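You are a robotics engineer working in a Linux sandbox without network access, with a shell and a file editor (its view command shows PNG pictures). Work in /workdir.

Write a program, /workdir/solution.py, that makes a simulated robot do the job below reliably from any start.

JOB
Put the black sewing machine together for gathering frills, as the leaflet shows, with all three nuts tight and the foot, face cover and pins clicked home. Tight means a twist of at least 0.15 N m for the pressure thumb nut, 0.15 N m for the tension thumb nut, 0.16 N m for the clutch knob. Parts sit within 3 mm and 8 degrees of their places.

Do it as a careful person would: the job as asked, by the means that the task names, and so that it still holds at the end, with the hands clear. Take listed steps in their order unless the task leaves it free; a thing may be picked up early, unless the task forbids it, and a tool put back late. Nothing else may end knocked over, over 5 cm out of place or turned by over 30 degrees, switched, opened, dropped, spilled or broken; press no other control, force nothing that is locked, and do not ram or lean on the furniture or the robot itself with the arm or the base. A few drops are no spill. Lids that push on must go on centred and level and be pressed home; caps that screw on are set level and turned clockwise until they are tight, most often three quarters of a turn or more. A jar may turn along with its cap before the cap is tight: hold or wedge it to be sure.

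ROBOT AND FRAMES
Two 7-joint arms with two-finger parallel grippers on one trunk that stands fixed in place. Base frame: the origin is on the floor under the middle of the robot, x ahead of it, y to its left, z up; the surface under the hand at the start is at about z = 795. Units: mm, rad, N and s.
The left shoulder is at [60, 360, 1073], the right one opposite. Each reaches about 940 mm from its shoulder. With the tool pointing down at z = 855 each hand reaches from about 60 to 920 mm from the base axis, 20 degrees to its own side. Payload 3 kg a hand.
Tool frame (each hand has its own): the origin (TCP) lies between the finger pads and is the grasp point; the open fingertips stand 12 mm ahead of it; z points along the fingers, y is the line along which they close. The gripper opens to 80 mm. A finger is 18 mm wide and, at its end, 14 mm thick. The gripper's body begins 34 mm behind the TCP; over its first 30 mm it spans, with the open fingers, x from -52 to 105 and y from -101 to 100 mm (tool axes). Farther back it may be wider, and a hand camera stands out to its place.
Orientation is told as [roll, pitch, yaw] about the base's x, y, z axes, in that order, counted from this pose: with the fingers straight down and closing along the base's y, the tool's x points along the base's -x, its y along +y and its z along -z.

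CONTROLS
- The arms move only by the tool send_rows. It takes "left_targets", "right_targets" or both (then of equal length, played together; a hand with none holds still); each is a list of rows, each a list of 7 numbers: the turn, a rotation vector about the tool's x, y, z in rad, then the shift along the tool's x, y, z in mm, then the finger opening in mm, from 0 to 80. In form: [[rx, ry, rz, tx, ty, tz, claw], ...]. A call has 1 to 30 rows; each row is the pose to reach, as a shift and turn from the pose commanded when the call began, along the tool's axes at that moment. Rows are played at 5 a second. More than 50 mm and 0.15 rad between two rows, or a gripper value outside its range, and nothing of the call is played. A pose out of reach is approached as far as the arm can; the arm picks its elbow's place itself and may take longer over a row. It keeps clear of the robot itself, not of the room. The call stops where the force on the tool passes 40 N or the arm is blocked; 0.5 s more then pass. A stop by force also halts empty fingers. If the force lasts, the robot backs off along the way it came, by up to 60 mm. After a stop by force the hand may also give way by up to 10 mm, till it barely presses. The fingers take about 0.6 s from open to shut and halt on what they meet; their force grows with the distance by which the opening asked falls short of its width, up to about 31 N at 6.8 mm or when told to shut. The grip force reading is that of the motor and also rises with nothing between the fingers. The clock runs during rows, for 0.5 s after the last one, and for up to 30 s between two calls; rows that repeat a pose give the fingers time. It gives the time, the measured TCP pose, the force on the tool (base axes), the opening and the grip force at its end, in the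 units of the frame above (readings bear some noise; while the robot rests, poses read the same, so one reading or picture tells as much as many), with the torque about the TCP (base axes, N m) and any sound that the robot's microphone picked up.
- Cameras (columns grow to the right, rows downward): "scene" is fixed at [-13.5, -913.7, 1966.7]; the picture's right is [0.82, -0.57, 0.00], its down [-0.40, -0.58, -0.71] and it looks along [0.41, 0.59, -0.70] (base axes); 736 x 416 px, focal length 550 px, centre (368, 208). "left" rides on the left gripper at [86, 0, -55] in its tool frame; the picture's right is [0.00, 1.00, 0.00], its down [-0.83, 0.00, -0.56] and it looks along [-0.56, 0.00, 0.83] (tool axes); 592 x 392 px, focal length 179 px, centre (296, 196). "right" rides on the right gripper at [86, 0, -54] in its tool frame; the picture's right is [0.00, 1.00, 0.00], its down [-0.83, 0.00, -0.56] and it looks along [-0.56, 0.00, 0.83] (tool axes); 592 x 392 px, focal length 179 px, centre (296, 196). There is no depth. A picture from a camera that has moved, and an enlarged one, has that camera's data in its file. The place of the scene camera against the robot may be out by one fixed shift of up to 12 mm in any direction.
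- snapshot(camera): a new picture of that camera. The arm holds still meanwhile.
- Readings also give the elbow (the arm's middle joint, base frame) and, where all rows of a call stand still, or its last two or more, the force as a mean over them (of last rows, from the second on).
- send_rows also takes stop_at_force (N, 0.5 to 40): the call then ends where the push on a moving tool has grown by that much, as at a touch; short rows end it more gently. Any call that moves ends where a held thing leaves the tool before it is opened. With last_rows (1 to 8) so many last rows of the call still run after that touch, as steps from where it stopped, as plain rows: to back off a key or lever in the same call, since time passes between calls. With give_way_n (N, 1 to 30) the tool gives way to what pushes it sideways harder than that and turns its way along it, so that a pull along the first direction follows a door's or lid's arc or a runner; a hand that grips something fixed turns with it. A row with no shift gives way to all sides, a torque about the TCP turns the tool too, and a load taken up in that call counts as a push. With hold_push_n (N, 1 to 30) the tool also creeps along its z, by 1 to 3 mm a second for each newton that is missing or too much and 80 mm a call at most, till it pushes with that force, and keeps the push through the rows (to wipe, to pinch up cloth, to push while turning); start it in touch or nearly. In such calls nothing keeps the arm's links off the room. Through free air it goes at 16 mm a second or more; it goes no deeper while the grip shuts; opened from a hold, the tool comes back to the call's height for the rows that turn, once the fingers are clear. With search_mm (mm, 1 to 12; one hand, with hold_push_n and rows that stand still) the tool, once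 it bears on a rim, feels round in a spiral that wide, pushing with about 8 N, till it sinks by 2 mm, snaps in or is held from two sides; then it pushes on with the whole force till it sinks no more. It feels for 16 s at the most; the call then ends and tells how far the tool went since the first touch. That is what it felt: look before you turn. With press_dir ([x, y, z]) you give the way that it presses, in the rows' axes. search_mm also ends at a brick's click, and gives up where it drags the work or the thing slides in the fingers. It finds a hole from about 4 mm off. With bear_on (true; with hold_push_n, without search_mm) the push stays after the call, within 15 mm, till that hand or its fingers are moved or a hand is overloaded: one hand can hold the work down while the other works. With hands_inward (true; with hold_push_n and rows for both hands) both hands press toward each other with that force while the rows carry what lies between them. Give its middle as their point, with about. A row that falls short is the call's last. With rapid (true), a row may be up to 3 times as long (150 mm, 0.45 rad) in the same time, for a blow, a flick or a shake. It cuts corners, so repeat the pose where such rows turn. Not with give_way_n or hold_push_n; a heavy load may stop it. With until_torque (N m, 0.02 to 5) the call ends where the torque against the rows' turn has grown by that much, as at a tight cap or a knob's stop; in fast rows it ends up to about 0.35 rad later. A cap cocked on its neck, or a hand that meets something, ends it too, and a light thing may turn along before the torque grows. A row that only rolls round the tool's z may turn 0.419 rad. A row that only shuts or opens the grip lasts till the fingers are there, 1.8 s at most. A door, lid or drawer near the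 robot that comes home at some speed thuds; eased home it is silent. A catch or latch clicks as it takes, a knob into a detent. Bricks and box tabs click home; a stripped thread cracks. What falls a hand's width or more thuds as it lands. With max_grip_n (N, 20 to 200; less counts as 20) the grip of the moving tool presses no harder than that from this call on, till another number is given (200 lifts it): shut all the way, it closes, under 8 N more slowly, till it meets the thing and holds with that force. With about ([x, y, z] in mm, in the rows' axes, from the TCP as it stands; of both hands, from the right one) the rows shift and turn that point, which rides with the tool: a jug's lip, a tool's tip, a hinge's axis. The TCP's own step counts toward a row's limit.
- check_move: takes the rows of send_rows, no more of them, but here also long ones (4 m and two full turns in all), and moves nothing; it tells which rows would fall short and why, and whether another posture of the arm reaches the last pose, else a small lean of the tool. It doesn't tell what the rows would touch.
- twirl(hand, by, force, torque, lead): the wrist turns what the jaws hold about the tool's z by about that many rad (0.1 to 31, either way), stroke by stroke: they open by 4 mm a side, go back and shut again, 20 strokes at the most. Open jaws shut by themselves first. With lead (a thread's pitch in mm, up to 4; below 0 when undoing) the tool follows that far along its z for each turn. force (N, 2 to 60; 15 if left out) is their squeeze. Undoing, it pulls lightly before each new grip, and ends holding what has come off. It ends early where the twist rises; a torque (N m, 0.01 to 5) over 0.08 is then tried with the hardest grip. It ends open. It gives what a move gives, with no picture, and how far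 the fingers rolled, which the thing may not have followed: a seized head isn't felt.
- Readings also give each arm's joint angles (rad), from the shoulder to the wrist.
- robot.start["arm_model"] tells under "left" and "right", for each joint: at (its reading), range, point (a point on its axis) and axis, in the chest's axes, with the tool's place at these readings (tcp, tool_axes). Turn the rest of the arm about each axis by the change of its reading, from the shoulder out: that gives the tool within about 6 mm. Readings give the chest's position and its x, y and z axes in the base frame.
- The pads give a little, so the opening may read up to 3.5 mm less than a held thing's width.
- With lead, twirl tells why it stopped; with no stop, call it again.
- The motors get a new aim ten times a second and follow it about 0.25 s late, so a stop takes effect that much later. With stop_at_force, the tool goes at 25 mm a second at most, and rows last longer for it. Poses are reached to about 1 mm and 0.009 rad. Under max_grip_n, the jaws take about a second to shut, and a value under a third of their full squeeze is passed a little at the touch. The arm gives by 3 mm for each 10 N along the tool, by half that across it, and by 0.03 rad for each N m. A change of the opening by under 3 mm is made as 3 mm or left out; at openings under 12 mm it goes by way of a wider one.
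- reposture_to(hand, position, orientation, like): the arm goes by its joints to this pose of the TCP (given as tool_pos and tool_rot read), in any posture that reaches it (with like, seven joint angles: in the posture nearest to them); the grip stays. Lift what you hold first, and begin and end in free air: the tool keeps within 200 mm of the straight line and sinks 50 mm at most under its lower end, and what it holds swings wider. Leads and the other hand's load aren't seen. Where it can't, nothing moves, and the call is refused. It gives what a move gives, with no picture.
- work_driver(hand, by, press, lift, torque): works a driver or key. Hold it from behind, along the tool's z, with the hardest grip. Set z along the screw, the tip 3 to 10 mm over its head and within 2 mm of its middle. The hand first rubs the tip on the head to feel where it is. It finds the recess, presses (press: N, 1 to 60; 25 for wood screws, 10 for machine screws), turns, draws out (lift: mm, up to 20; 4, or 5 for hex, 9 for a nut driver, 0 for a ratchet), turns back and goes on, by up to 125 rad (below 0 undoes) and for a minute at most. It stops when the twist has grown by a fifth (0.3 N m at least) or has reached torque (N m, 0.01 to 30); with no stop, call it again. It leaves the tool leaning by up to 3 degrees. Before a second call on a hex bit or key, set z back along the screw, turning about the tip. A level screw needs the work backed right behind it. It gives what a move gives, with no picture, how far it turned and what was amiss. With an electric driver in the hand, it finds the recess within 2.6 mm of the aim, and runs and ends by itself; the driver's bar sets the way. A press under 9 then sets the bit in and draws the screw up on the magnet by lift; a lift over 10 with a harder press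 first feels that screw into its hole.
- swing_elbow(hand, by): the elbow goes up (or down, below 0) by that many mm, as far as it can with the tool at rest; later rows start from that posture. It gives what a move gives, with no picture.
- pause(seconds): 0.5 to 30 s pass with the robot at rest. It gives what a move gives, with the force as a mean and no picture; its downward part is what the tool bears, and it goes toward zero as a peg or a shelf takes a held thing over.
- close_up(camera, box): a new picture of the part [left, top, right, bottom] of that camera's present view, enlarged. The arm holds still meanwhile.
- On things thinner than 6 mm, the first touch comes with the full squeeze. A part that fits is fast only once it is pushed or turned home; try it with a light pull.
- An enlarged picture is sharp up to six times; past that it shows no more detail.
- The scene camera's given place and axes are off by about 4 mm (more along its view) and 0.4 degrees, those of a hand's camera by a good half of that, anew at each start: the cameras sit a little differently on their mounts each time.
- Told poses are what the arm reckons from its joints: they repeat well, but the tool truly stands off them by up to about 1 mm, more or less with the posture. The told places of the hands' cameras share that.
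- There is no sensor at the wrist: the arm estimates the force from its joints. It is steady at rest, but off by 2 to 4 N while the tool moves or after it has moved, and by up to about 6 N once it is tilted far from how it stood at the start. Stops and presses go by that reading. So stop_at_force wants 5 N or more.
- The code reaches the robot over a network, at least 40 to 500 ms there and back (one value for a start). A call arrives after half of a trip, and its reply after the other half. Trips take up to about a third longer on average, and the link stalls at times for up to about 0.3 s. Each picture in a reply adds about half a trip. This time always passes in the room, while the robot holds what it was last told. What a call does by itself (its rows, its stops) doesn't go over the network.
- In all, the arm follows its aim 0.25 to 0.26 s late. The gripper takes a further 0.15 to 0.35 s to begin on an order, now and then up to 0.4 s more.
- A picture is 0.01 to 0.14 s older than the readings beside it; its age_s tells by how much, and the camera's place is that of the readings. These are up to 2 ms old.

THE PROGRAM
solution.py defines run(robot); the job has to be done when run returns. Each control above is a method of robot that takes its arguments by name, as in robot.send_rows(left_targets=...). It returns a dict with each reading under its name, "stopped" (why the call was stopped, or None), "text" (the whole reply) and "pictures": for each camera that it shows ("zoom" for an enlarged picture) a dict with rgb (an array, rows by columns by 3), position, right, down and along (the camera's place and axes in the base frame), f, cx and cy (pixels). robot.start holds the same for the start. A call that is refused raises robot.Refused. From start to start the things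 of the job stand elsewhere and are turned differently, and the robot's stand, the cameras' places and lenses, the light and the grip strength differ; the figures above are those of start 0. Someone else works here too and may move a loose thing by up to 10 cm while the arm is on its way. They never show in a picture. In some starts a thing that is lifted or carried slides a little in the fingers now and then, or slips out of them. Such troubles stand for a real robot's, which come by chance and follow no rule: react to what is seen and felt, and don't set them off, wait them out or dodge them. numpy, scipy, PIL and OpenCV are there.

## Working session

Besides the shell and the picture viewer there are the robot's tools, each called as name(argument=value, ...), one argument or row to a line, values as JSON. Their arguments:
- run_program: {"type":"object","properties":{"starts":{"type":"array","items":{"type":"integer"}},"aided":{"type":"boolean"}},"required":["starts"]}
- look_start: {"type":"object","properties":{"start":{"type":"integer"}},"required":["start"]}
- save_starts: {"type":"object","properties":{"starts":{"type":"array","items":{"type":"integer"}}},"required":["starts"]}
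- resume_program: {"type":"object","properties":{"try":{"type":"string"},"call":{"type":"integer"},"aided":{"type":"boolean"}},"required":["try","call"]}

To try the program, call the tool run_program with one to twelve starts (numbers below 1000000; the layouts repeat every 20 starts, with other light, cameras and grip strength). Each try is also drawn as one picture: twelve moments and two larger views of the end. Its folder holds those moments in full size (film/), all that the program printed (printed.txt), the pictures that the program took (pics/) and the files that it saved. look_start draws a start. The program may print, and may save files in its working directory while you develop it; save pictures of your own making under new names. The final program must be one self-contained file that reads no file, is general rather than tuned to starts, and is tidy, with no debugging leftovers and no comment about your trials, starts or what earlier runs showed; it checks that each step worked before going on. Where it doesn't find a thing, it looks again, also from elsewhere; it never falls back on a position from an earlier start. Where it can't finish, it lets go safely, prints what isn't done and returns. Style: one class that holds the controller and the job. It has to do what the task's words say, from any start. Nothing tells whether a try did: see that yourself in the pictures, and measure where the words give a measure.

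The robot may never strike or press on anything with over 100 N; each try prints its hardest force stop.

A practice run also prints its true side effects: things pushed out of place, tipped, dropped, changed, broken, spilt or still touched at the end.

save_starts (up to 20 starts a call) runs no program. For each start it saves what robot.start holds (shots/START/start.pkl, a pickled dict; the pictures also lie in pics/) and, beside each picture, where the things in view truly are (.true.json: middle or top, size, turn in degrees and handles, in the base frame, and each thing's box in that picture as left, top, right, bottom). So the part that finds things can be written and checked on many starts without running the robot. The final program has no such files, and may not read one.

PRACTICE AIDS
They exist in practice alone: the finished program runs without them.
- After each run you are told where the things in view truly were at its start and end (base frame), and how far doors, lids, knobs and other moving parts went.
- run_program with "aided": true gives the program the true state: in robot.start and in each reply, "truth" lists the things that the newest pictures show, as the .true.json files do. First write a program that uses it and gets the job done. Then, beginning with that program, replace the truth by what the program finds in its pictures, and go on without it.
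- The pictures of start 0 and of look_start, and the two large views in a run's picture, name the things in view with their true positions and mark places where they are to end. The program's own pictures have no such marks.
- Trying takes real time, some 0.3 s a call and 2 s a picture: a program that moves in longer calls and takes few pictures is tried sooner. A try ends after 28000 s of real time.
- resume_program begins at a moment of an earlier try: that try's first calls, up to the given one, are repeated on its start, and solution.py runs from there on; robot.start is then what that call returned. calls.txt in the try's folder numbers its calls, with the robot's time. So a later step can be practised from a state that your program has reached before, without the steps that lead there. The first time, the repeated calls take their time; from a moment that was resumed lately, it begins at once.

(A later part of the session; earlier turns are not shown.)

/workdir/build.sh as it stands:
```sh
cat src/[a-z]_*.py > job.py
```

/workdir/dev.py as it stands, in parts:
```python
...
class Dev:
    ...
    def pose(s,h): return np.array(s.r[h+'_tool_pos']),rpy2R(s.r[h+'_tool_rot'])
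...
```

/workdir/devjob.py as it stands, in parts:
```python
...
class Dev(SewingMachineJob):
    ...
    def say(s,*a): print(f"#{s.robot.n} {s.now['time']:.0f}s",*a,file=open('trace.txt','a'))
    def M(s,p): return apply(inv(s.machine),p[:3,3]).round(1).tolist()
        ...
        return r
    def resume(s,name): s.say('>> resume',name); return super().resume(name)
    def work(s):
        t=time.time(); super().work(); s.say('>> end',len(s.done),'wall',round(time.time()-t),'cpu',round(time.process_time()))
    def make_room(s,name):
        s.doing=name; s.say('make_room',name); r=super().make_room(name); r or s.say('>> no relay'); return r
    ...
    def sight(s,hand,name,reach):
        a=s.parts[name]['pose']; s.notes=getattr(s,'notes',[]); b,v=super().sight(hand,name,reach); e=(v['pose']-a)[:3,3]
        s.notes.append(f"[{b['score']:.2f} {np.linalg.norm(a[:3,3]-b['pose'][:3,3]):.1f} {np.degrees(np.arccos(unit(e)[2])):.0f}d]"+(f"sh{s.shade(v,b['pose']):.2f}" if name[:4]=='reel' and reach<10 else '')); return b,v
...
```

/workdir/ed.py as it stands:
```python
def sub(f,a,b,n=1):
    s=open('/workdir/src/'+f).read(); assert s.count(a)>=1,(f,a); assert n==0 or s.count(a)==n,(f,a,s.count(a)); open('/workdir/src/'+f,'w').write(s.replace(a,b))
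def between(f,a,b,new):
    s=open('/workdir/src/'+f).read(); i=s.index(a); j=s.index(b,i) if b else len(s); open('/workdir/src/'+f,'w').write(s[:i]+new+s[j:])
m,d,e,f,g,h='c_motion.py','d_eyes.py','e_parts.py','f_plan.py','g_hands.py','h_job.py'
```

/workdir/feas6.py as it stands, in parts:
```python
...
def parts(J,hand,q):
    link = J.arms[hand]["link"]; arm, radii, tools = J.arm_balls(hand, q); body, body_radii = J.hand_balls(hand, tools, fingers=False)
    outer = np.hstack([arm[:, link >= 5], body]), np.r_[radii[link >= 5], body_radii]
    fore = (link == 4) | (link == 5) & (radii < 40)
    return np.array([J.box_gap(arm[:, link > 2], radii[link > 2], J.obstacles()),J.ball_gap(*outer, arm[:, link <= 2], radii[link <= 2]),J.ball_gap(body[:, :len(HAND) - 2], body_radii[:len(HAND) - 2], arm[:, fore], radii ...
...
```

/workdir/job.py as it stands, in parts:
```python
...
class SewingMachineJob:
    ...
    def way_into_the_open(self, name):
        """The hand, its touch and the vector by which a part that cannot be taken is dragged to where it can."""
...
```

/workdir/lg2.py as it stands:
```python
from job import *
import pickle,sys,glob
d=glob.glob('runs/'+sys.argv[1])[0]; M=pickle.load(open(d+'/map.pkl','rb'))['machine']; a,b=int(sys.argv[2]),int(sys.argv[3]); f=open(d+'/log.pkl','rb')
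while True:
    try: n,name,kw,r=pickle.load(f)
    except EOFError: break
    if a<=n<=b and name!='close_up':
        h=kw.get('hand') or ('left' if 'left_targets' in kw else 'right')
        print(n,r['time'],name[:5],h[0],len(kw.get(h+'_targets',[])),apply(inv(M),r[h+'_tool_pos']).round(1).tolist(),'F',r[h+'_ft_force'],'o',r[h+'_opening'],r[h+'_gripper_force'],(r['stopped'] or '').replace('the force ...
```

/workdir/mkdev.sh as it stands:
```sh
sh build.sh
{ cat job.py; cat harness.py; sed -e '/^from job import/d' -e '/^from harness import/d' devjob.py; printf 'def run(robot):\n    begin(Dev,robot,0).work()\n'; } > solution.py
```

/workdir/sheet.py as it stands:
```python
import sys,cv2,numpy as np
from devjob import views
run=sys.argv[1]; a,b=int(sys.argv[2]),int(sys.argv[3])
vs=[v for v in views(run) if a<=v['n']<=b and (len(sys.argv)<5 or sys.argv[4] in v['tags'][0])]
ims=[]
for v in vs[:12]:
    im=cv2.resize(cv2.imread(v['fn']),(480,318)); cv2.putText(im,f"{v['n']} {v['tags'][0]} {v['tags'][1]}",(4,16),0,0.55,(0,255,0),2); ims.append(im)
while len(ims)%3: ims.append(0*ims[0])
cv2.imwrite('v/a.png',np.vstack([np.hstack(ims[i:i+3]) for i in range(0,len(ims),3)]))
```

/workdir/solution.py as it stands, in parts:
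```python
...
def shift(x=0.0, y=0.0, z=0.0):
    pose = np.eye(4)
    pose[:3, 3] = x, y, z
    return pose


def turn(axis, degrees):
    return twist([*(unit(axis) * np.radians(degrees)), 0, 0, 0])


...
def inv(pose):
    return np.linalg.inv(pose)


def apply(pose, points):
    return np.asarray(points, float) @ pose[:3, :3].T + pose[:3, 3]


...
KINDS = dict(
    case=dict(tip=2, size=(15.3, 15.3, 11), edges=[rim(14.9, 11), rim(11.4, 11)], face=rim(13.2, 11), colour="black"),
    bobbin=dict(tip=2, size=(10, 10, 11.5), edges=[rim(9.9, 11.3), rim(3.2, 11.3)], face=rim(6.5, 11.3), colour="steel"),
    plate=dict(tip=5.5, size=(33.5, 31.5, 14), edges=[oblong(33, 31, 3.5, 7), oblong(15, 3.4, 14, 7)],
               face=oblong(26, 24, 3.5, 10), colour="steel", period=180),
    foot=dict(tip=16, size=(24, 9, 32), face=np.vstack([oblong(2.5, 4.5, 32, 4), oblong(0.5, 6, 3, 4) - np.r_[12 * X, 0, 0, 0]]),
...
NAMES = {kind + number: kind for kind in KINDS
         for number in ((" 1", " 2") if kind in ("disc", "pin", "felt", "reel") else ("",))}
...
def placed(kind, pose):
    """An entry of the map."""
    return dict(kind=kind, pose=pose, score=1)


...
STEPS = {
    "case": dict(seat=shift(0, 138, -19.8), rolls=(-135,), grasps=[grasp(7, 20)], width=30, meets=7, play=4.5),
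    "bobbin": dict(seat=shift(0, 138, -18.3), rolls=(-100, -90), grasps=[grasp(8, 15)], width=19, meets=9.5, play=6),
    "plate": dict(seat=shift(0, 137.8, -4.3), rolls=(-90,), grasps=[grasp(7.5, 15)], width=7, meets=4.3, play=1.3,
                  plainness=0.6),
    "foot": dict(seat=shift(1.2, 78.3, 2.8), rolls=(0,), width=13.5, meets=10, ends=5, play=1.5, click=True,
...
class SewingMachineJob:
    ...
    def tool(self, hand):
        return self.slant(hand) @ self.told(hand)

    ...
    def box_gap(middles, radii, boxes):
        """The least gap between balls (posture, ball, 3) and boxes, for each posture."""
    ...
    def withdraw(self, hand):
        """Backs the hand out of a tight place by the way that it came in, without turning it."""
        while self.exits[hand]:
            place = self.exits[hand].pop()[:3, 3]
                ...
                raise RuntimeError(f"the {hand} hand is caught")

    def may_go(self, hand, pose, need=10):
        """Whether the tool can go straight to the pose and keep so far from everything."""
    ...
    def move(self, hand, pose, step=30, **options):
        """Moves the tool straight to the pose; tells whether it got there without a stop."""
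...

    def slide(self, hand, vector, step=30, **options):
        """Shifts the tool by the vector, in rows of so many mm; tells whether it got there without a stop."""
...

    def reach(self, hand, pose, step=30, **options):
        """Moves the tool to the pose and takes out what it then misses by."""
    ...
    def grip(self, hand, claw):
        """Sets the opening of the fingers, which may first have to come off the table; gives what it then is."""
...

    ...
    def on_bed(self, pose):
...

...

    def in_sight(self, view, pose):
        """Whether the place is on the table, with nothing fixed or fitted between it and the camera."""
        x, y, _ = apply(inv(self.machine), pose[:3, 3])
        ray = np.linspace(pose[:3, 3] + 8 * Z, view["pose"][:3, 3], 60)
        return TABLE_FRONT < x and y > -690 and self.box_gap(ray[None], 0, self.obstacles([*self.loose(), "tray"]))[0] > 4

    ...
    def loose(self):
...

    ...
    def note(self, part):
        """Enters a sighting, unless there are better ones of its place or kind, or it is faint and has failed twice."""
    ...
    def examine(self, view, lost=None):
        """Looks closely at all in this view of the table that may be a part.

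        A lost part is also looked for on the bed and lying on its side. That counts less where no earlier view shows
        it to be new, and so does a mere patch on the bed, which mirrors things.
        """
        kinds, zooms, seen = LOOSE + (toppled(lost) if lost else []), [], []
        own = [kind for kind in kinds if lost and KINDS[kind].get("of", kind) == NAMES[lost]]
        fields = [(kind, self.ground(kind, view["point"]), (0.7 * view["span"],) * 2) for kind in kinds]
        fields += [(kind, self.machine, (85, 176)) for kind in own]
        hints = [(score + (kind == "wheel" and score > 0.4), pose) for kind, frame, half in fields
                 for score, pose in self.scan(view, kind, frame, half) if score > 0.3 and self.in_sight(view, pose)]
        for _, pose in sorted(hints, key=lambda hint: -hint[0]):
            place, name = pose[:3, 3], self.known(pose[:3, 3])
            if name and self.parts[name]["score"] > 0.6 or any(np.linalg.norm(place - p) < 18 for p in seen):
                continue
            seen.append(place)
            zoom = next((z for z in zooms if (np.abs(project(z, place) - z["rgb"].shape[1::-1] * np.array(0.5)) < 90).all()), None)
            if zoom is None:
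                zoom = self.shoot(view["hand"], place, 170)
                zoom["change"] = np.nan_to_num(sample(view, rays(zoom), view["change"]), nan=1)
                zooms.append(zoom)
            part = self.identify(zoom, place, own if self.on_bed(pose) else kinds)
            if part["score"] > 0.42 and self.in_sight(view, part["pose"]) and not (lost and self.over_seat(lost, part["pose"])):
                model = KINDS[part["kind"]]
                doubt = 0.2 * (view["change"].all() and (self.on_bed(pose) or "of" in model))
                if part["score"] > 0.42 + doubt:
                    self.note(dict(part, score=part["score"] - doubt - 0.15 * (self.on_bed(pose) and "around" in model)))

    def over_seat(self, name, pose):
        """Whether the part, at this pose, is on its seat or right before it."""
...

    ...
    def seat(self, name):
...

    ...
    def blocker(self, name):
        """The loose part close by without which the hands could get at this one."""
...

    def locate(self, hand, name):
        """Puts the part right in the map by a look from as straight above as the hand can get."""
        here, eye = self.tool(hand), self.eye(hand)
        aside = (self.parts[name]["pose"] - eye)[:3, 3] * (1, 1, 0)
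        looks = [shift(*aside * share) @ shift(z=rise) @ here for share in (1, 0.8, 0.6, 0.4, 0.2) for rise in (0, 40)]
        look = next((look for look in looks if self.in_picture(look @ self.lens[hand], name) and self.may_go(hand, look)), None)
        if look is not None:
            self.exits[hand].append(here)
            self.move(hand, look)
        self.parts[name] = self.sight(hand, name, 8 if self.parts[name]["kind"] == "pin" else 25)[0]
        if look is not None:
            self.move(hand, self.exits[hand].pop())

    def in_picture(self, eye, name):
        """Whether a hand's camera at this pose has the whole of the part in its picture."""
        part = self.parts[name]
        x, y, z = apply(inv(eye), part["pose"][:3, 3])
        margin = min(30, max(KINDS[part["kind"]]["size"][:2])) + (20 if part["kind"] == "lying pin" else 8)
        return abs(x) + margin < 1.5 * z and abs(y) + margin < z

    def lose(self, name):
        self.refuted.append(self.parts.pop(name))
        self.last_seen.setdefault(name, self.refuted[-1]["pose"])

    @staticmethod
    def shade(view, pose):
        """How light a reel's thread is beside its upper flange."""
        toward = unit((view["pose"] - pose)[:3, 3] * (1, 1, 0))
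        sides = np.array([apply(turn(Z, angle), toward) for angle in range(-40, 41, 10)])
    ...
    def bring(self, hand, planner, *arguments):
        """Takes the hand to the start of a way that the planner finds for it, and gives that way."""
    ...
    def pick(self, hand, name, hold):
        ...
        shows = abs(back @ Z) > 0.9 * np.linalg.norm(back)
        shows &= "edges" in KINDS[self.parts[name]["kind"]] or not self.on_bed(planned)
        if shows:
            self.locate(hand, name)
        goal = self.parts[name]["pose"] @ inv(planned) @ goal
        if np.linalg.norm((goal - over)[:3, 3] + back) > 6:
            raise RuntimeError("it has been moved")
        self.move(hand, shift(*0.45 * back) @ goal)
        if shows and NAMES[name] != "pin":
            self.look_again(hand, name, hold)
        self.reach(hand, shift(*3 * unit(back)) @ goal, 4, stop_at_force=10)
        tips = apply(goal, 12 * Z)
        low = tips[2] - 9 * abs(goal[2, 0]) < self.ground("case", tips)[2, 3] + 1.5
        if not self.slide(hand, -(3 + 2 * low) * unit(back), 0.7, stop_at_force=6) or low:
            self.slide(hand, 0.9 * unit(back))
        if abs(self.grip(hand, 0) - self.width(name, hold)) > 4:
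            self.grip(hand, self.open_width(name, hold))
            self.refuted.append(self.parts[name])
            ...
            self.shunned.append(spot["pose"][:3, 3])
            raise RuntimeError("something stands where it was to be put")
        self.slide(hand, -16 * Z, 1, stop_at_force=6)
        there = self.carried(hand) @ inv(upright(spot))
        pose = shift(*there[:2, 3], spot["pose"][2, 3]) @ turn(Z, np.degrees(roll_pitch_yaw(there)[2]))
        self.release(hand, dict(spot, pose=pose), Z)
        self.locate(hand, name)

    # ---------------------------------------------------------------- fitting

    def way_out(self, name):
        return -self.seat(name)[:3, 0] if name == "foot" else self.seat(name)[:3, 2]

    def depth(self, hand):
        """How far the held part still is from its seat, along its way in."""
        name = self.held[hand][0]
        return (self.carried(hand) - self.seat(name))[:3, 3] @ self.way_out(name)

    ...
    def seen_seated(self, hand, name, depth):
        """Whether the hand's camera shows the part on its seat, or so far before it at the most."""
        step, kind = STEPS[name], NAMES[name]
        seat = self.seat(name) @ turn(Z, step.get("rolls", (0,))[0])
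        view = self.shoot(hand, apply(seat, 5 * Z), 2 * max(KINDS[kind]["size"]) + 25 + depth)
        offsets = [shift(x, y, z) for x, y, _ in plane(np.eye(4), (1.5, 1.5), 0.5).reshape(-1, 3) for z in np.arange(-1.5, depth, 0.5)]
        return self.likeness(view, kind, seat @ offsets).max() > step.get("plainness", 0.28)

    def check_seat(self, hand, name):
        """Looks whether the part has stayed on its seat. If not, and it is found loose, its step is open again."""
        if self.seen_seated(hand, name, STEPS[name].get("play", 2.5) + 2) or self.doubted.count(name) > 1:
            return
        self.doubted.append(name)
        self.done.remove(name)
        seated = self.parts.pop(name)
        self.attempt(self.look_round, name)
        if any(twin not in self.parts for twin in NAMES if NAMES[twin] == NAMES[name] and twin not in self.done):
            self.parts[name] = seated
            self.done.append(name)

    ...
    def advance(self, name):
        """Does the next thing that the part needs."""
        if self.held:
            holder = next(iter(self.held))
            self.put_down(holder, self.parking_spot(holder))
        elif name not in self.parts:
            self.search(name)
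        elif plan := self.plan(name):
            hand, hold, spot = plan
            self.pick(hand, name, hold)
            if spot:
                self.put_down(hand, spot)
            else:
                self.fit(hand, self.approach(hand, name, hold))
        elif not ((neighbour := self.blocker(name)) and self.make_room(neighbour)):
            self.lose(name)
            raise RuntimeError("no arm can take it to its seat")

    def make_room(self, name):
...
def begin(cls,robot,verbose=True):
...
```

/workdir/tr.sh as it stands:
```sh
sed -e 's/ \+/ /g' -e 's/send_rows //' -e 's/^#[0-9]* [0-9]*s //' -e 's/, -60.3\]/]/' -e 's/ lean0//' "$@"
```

```bash
cd /workdir; cat > p1.py <<'EOF'
from ed import *
sub(e,'''    def in_sight(self, view, pose):
        """Whether the place is on the table, with nothing fixed or fitted between it and the camera."""
        x, y, _ = apply(inv(self.machine), pose[:3, 3])
        ray = np.linspace(pose[:3, 3] + 8 * Z, view["pose"][:3, 3], 60)
''','''    def in_sight(self, eye, pose, height=8):
        """Whether the place is on the table, with nothing fixed or fitted between it and the camera."""
        x, y, _ = apply(inv(self.machine), pose[:3, 3])
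        ray = np.linspace(pose[:3, 3] + height * Z, eye[:3, 3], 60)
''')
sub(e,'self.in_sight(view, pose)','self.in_sight(view["pose"], pose)')
sub(e,'''            if part["score"] > 0.42 and self.in_sight(view, part["pose"]) and not (lost and self.over_seat(lost, part["pose"])):
                model = KINDS[part["kind"]]
                doubt = 0.2 * (view["change"].all() and (self.on_bed(pose) or "of" in model))
                if part["score"] > 0.42 + doubt:
                    self.note(dict(part, score=part["score"] - doubt - 0.15 * (self.on_bed(pose) and "around" in model)))
''','''            if part["score"] > 0.42 and self.in_sight(view["pose"], part["pose"]):
                model = KINDS[part["kind"]]
                doubt = 0.2 * (view["change"].all() and (self.on_bed(pose) or "of" in model))
                if part["score"] > 0.42 + doubt and not (lost and self.over_seat(lost, part["pose"])):
                    self.note(dict(part, score=part["score"] - doubt - 0.15 * (self.on_bed(pose) and "around" in model)))
''')
between(g,'    def locate','    def lose','''    def locate(self, hand, name):
        """Puts the part right in the map by a look from as straight above as the hand can get."""
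        here, eye = self.tool(hand), self.eye(hand)
        aside = (self.parts[name]["pose"] - eye)[:3, 3] * (1, 1, 0)
        looks = [shift(*aside * share) @ shift(z=rise) @ here for share in (1, 0.8, 0.6, 0.4, 0.2) for rise in (0, 40)]
        look = next((look for look in looks if self.in_picture(look @ self.lens[hand], name) and self.may_go(hand, look)), None)
        if look is not None:
            self.exits[hand].append(here)
            self.move(hand, look)
        if not self.hidden(self.eye(hand), name):
            self.parts[name] = self.sight(hand, name, 8 if self.parts[name]["kind"] == "pin" else 25)[0]
        if look is not None:
            self.move(hand, self.exits[hand].pop())

    def hidden(self, eye, name):
        """Whether the machine stands between the part's top and a camera at this pose."""
        part = self.parts[name]
        ray = np.linspace(part["pose"][:3, 3] + max(8, KINDS[part["kind"]]["size"][2]) * Z, eye[:3, 3], 60)
        return self.box_gap(ray[None], 0, self.fixed["machine"])[0] < 3

    def in_picture(self, eye, name):
        """Whether a hand's camera at this pose has the whole of the part in its picture."""
        part = self.parts[name]
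        x, y, z = apply(inv(eye), part["pose"][:3, 3])
        margin = min(30, max(KINDS[part["kind"]]["size"][:2])) + (20 if part["kind"] == "lying pin" else 8)
        return abs(x) + margin < 1.5 * z and abs(y) + margin < z and not self.hidden(eye, name)

''')
sub(e,'def in_sight(self, eye, pose, height=8)','def in_sight(self, eye, pose)')
sub(e,'pose[:3, 3] + height * Z, eye','pose[:3, 3] + 8 * Z, eye')
sub(g,'''        if shows and NAMES[name] != "pin":
''','''        if shows and NAMES[name] != "pin" and not self.hidden(self.eye(hand), name):
''')
sub(g,'''    # ---------------------------------------------------------------- fitting
''','''    def drag(self, hand, touch, name, vector):
        """Draws the part along the ground, with the shut fingers on its top."""
        self.withdraw(hand)
        self.grip(hand, 0)
        self.bring(hand, self.plan_drag, touch, name, vector)
        self.locate(hand, name)
        part = self.parts[name]
        self.reach(hand, shift(z=7) @ part["pose"] @ touch, 6, stop_at_force=10)
        self.slide(hand, -11 * Z, 0.7, stop_at_force=6)
        self.exits[hand] = [shift(*vector) @ self.exits[hand][0]]
        self.slide(hand, vector, 4, hold_push_n=5, press_dir=(-self.tool(hand)[2, :3]).tolist())
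        self.parts[name] = dict(part, pose=shift(*vector) @ part["pose"])
        self.withdraw(hand)
        self.locate(hand, name)

    # ---------------------------------------------------------------- fitting
''')
sub(g,"for z in np.arange(-1.5, depth, 0.5)]","for z in np.arange(-3.5, depth, 0.5)]")
sub(g,'''        """Looks whether the part has stayed on its seat. If not, and it is found loose, its step is open again."""
        if self.seen_seated(hand, name, STEPS[name].get("play", 2.5) + 2) or self.doubted.count(name) > 1:
            return
        self.doubted.append(name)
        self.done.remove(name)
''','''        """Looks whether the part has stayed on its seat. Its step is open again if it is found loose.

        The plate, which may lie cocked in its opening, is then taken anew from there.
        """
        if self.seen_seated(hand, name, STEPS[name].get("play", 2.5) + 2) or self.doubted.count(name) > 2:
            return
        self.doubted.append(name)
        self.done.remove(name)
        if name == "plate":
            self.parts[name] = placed(name, self.seat(name) @ turn(Z, STEPS[name]["rolls"][0]))
            return
''')
sub(h,'''        elif not ((neighbour := self.blocker(name)) and self.make_room(neighbour)):
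            self.lose(name)
            raise RuntimeError("no arm can take it to its seat")
''','''        elif (neighbour := self.blocker(name)) and self.make_room(neighbour):
            return
        elif self.parts[name]["score"] > 0.6 and (way := self.way_into_the_open(name)):
            self.drag(*way)
        else:
            self.lose(name)
            raise RuntimeError("no arm can take it to its seat")
''')
s=open('devjob.py').read()
if 'def drag' not in s:
    s=s.replace("    def resume(s,name)","""    def drag(s,hand,touch,name,vector):
        s.notes=[]; a=s.M(s.parts[name]['pose'])
        try: super().drag(hand,touch,name,vector)
        finally: s.say('>> drag',name,hand[0],a,vector.round(),name in s.parts and s.M(s.parts[name]['pose']),*s.notes)
    def resume(s,name)""")
    open('devjob.py','w').write(s)
EOF
python p1.py; sh mkdev.sh; cat >> solution.py <<'EOF'
class Short(Dev):
    def seen_seated(s,hand,name,depth):
        r=super().seen_seated(hand,name,depth)
        return r and (name!='plate' or 'plate' in s.doubted)
    def advance(s,name):
        if name=='foot' or s.now['time']>620: raise LookupError('enough')
        return super().advance(name)
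def run(robot):
    begin(Short,robot,0).work()
EOF
python -c "import solution"
```

```text
(no output)
```

run_program(
  starts=[223,235],
)

```text
start 223: the program ran to its end; ended at 462 s after 234 calls; force stops 0; side effects: none; picture: runs/027_start223/film.png
truly, at the start (base frame, mm): bobbin case middle [640.0, 398.0, 745.0], turned 59.0 degrees; bobbin cover plate middle [491.0, 225.0, 747.0], turned 97.0 degrees; long spring middle [446.0, -93.0, 749.0], turned -61.0 degrees; tension disc middle [758.0, 330.0, 758.0], turned -106.0 degrees; tension disc middle [743.0, 277.0, 758.0], turned -106.0 degrees; short spring middle [520.0, -325.0, 746.0], turned 92.0 degrees; spoked hand wheel middle [514.0, -523.0, 754.0], turned -104.0 degrees; clutch washer middle [727.0, 224.0, 758.0], turned -106.0 degrees; spool felt middle [816.0, 313.0, 758.0], turned -106.0 degrees; cotton reel middle [826.0, -105.0, 761.0], turned -154.0 degrees; spool felt middle [800.0, 260.0, 758.0], turned -106.0 degrees; cotton reel middle [666.0, -501.0, 761.0], turned -28.0 degrees; gathering foot middle [461.0, 41.0, 756.0], turned -118.0 degrees; face cover middle [562.0, 398.0, 751.0], turned 81.0 degrees; pressure thumb nut middle [463.0, 150.0, 748.0], turned 141.0 degrees; tension thumb nut middle [470.0, -360.0, 746.0], turned -20.0 degrees
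truly, at the end (base frame, mm): bobbin case middle [640.0, 59.0, 783.0], turned 89.0 degrees; bobbin cover plate middle [640.0, 59.0, 803.0], turned 90.0 degrees; long spring middle [446.0, -93.0, 749.0], turned -61.0 degrees; tension disc middle [758.0, 330.0, 758.0], turned -106.0 degrees; tension disc middle [743.0, 277.0, 758.0], turned -106.0 degrees; short spring middle [520.0, -325.0, 746.0], turned 92.0 degrees; spoked hand wheel middle [514.0, -523.0, 754.0], turned -104.0 degrees; clutch washer middle [727.0, 224.0, 758.0], turned -106.0 degrees; spool felt middle [816.0, 313.0, 758.0], turned -106.0 degrees; cotton reel middle [815.0, -182.0, 761.0], turned -154.0 degrees; spool felt middle [800.0, 260.0, 758.0], turned -106.0 degrees; cotton reel middle [666.0, -501.0, 761.0], turned -28.0 degrees; gathering foot middle [461.0, 41.0, 756.0], turned -118.0 degrees; face cover middle [562.0, 398.0, 751.0], turned 81.0 degrees; pressure thumb nut middle [463.0, 150.0, 748.0], turned 141.0 degrees; tension thumb nut middle [470.0, -360.0, 746.0], turned -20.0 degrees
reel 2 - it is not where it was
bobbin - it is not where it was
Giving up: enough
Not done: foot, cover, disc 1, disc 2, short_spring, tension_nut, long_spring, pressure_nut, wheel, washer, knob, pin 1, pin 2, felt 1, felt 2, reel 1, reel 2

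start 235: the program ran to its end; ended at 648 s after 316 calls; force stops 0; side effects: none; picture: runs/027_start235/film.png
truly, at the start (base frame, mm): bobbin case middle [551.0, 309.0, 745.0], turned 106.0 degrees; wound bobbin middle [260.0, 313.0, 746.0], turned 13.0 degrees; bobbin cover plate middle [286.0, 403.0, 747.0], turned -108.0 degrees; long spring middle [219.0, 125.0, 749.0], turned 75.0 degrees; tension disc middle [412.0, 504.0, 758.0], turned -95.0 degrees; tension disc middle [407.0, 449.0, 758.0], turned -95.0 degrees; short spring middle [292.0, 63.0, 746.0], turned -147.0 degrees; spoked hand wheel middle [400.0, -352.0, 754.0], turned -131.0 degrees; clutch washer middle [402.0, 394.0, 758.0], turned -95.0 degrees; spool felt middle [472.0, 498.0, 758.0], turned -95.0 degrees; cotton reel middle [547.0, -351.0, 761.0], turned -58.0 degrees; spool felt middle [467.0, 443.0, 758.0], turned -95.0 degrees; cotton reel middle [571.0, -207.0, 761.0], turned -162.0 degrees; gathering foot middle [302.0, 252.0, 756.0], turned -82.0 degrees; face cover middle [664.0, 221.0, 751.0], turned -7.0 degrees; pressure thumb nut middle [236.0, -44.0, 748.0], turned 113.0 degrees
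truly, at the end (base frame, mm): bobbin case middle [440.0, 209.0, 783.0], turned 127.0 degrees; bobbin cover plate middle [440.0, 209.0, 803.0], turned -90.0 degrees; long spring middle [219.0, 125.0, 749.0], turned 75.0 degrees; tension disc middle [412.0, 504.0, 758.0], turned -95.0 degrees; tension disc middle [407.0, 449.0, 758.0], turned -95.0 degrees; short spring middle [292.0, 63.0, 746.0], turned -147.0 degrees; spoked hand wheel middle [400.0, -352.0, 754.0], turned -131.0 degrees; clutch washer middle [402.0, 394.0, 758.0], turned -95.0 degrees; spool felt middle [472.0, 498.0, 758.0], turned -95.0 degrees; cotton reel middle [547.0, -351.0, 761.0], turned -58.0 degrees; spool felt middle [467.0, 443.0, 758.0], turned -95.0 degrees; cotton reel middle [571.0, -207.0, 761.0], turned -162.0 degrees; gathering foot middle [302.0, 252.0, 756.0], turned -82.0 degrees; face cover middle [664.0, 221.0, 751.0], turned -7.0 degrees; pressure thumb nut middle [236.0, -44.0, 748.0], turned 113.0 degrees; tension thumb nut middle [243.0, -220.0, 746.0], turned -115.0 degrees
case - it is not where it was
Giving up: enough
Not done: foot, cover, disc 1, disc 2, short_spring, tension_nut, long_spring, pressure_nut, wheel, washer, knob, pin 1, pin 2, felt 1, felt 2, reel 1, reel 2
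```

```bash
cd /workdir; for r in 027_start223 027_start235; do sh tr.sh runs/$r/trace.txt | cut -c1-200; done; grep -n drag runs/027_start223/trace.txt; n=$(grep drag runs/027_start223/trace.txt | head -1 | sed 's/#\([0-9]*\).*/\1/'); python lg2.py 027_start223 $((n-16)) $n | cut -c1-200;  python sheet.py 027_start223 $((n-16)) $((n+12))
```

```text
survey [640.3 -78.5 800.5] missing [] low {}
make_room bobbin
>> no relay
make_room reel 2
pick reel 2 r lean30 [185.8, -25.6] [0.93 0.7 29d] o 44.1
!! make_room reel 2 RuntimeError it is not where it was
pick case l lean20 [0.2, 476.5] [0.71 0.4 19d] [0.65 0.2 53d] o 29.6
fit case l stop(-0.7 0.1 -1.7|0 -0 1) free(-0.2 -0.1 28.0|3 0 -2)
>> drag bobbin l [148.6, 86.0] [53. 91. 0.] False [0.95 0.3 0d]
!! advance bobbin RuntimeError it is not where it was
>> search bobbin [201.3, 176.5]
>> found bobbin [170.9, 119.0] 0.95 
pick bobbin l lean17 [170.9, 119.0] [0.93 0.5 0d] [0.76 0.1 27d] o 17.9
put bobbin [-199.9, -109.3] [0.87 0.5 0d]
pick bobbin l lean15 [-199.9, -109.3] [0.71 0.6 17d] [0.84 0.3 48d] o 17.9
fit bobbin l stop(0.4 -0.4 0.5|3 0 2) free(-0.4 0.1 30.9|0 0 -1)
pick plate l lean15 [-149.6, 305.1] [0.83 1.4 17d] [0.70 0.4 49d] o 7.2
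>> doubted plate UNDONE
fit plate l free(0.2 0.2 -0.5|1 -1 5) free(-0.8 0.8 26.3|1 -2 -0)
pick plate l lean15 [0.0, 137.8, -4.3] [0.86 0.7 37d] [0.79 0.1 48d] o 7.2
fit plate l free(0.3 -0.1 -0.2|0 -1 5) free(-0.1 0.2 26.9|2 -0 -2)
!! advance foot LookupError enough
>> end 3 wall 539 cpu 107
survey [439.3 71.9 800.6] missing [] low {}
pick case l lean20 [109.9, 238.0] [0.83 0.6 20d] o 44.0
!! advance case RuntimeError it is not where it was
>> search case [110.4, 238.0]
>> found case [111.3, 318.8] 0.87 
pick case l lean20 [111.3, 318.8] [0.88 0.6 19d] [0.74 0.3 54d] o 29.4
fit case l stop(0.2 0.6 0.9|1 -0 2) free(-0.0 -0.1 28.6|-1 -1 2)
pick bobbin r [-180.0, 242.5] [0.73 1.3 13d] [0.83 0.7 39d] o 18.2
put bobbin [-176.4, -185.2] [0.92 1.0 6d]
pick bobbin l lean15 [-176.4, -185.2] [0.78 0.5 18d] [0.84 0.2 50d] o 17.6
fit bobbin l stop(0.3 0.6 0.2|-1 1 2) free(-0.2 0.6 31.0|1 0 0)
pick plate l [-154.0, 332.0] [0.89 0.7 6d] [0.84 0.9 39d] o 7.3
put plate [175.2, 314.6] [0.93 0.4 0d]
pick plate l lean15 [175.2, 314.6] [0.90 0.4 18d] [0.71 0.4 51d] o 7.1
>> doubted plate UNDONE
fit plate l stop(0.2 -0.6 0.1|-1 0 2) free(-0.0 -0.5 25.7|2 -1 1)
pick plate l lean15 [0.0, 137.8, -4.3] [0.79 0.4 39d] [0.80 1.3 50d] o 7.1
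fit plate l stop(0.2 0.1 2.7|-0 2 1) S3(-0.4 0.9 2.5|0 0 0) stop(-0.4 0.9 2.5|0 1 1) S5(0.4 1.1 2.4|-1 -1 1) stop(0.4 1.0 2.4|0 -0 2) stop(0.3 -1.7 3.9|-1 0 1) S3(-0.6 0.4 1.3|-1 1 -0) stop(-0.6 0.4 1
!! advance foot LookupError enough
>> end 3 wall 758 cpu 85
9:#135 295s >> drag bobbin l [148.6, 86.0, -60.3] [53. 91.  0.] False [0.95 0.3 0d]
119 238.6 send_ l 3 [2.3, 140.2, 27.0] F [3.4, 0.2, -1.6] o 34.6 0.2   stop_a=25
121 262.5 send_ l 2 [2.1, 140.1, 26.9] F [3.4, 0.2, -1.4] o 0.0 25.2  
122 264.4 repos l 0 [2.9, 141.0, 329.4] F [3.0, -0.9, -2.2] o 0.0 25.1  
123 268.8 repos l 0 [117.0, 146.9, 208.4] F [3.1, 0.9, -0.4] o 0.0 24.5  
124 271.1 repos l 0 [140.5, 82.8, 330.4] F [1.9, 0.6, -0.6] o 0.0 25.0  
125 272.6 repos l 0 [140.4, 83.7, 47.8] F [2.3, -0.3, -0.2] o 0.0 24.1  
126 273.7 send_ l 2 [118.5, 115.9, 48.1] F [1.7, 0.2, -0.3] o 0.0 24.6  
128 275.2 send_ l 2 [139.9, 83.6, 47.0] F [2.6, 0.5, 0.5] o 0.0 24.7  
129 278.8 send_ l 13 [139.9, 83.0, -25.3] F [3.1, 0.6, 1.4] o 0.0 24.8   stop_a=10
130 279.7 send_ l 1 [140.1, 83.0, -25.4] F [3.3, 0.2, 1.0] o 0.0 25.3  
131 283.3 send_ l 16 [140.1, 83.4, -32.5] F [2.6, 2.0, 3.4] o 0.0 24.3 stopped in row 14 (left hand): changed by as much as was ask  stop_a=6
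132 289.4 send_ l 27 [193.0, 171.9, -43.8] F [0.7, -5.0, 3.7] o 0.0 24.8   hold_p=5
133 293.9 send_ l 12 [192.4, 176.5, 45.1] F [1.6, -1.3, -0.9] o 0.0 25.1   stop_a=25
134 295.1 send_ l 2 [170.8, 208.9, 43.8] F [3.5, 0.2, 0.5] o 0.0 24.8  
```

View /workdir/v/a.png

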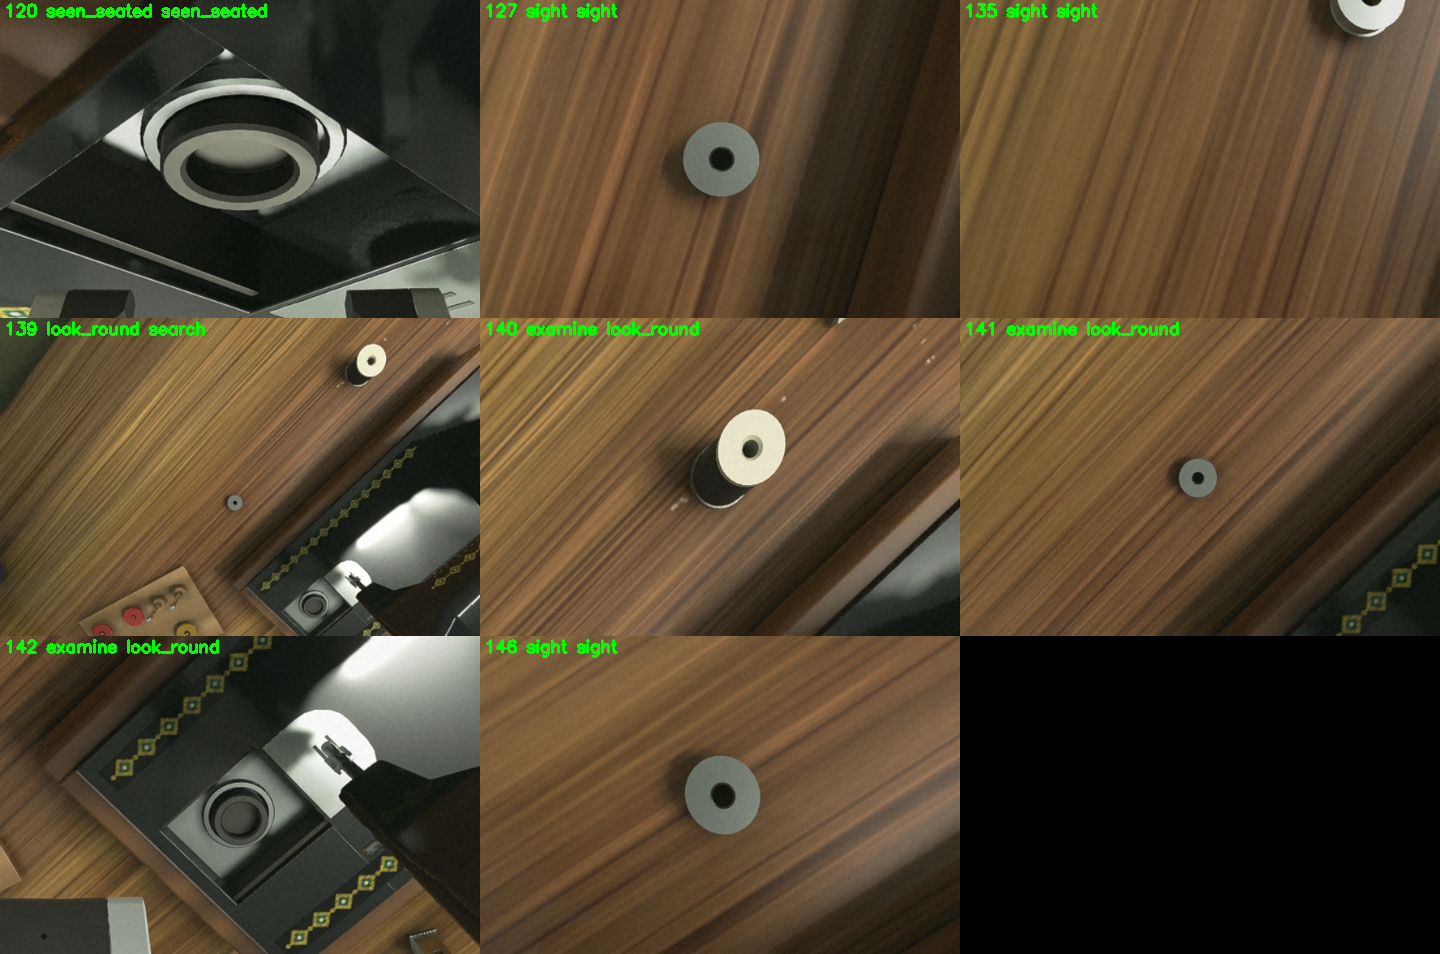

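```bash
cd /workdir; sh mkdev.sh; python -c "import solution"; cp -r src src_028
```

```text
(no output)
```

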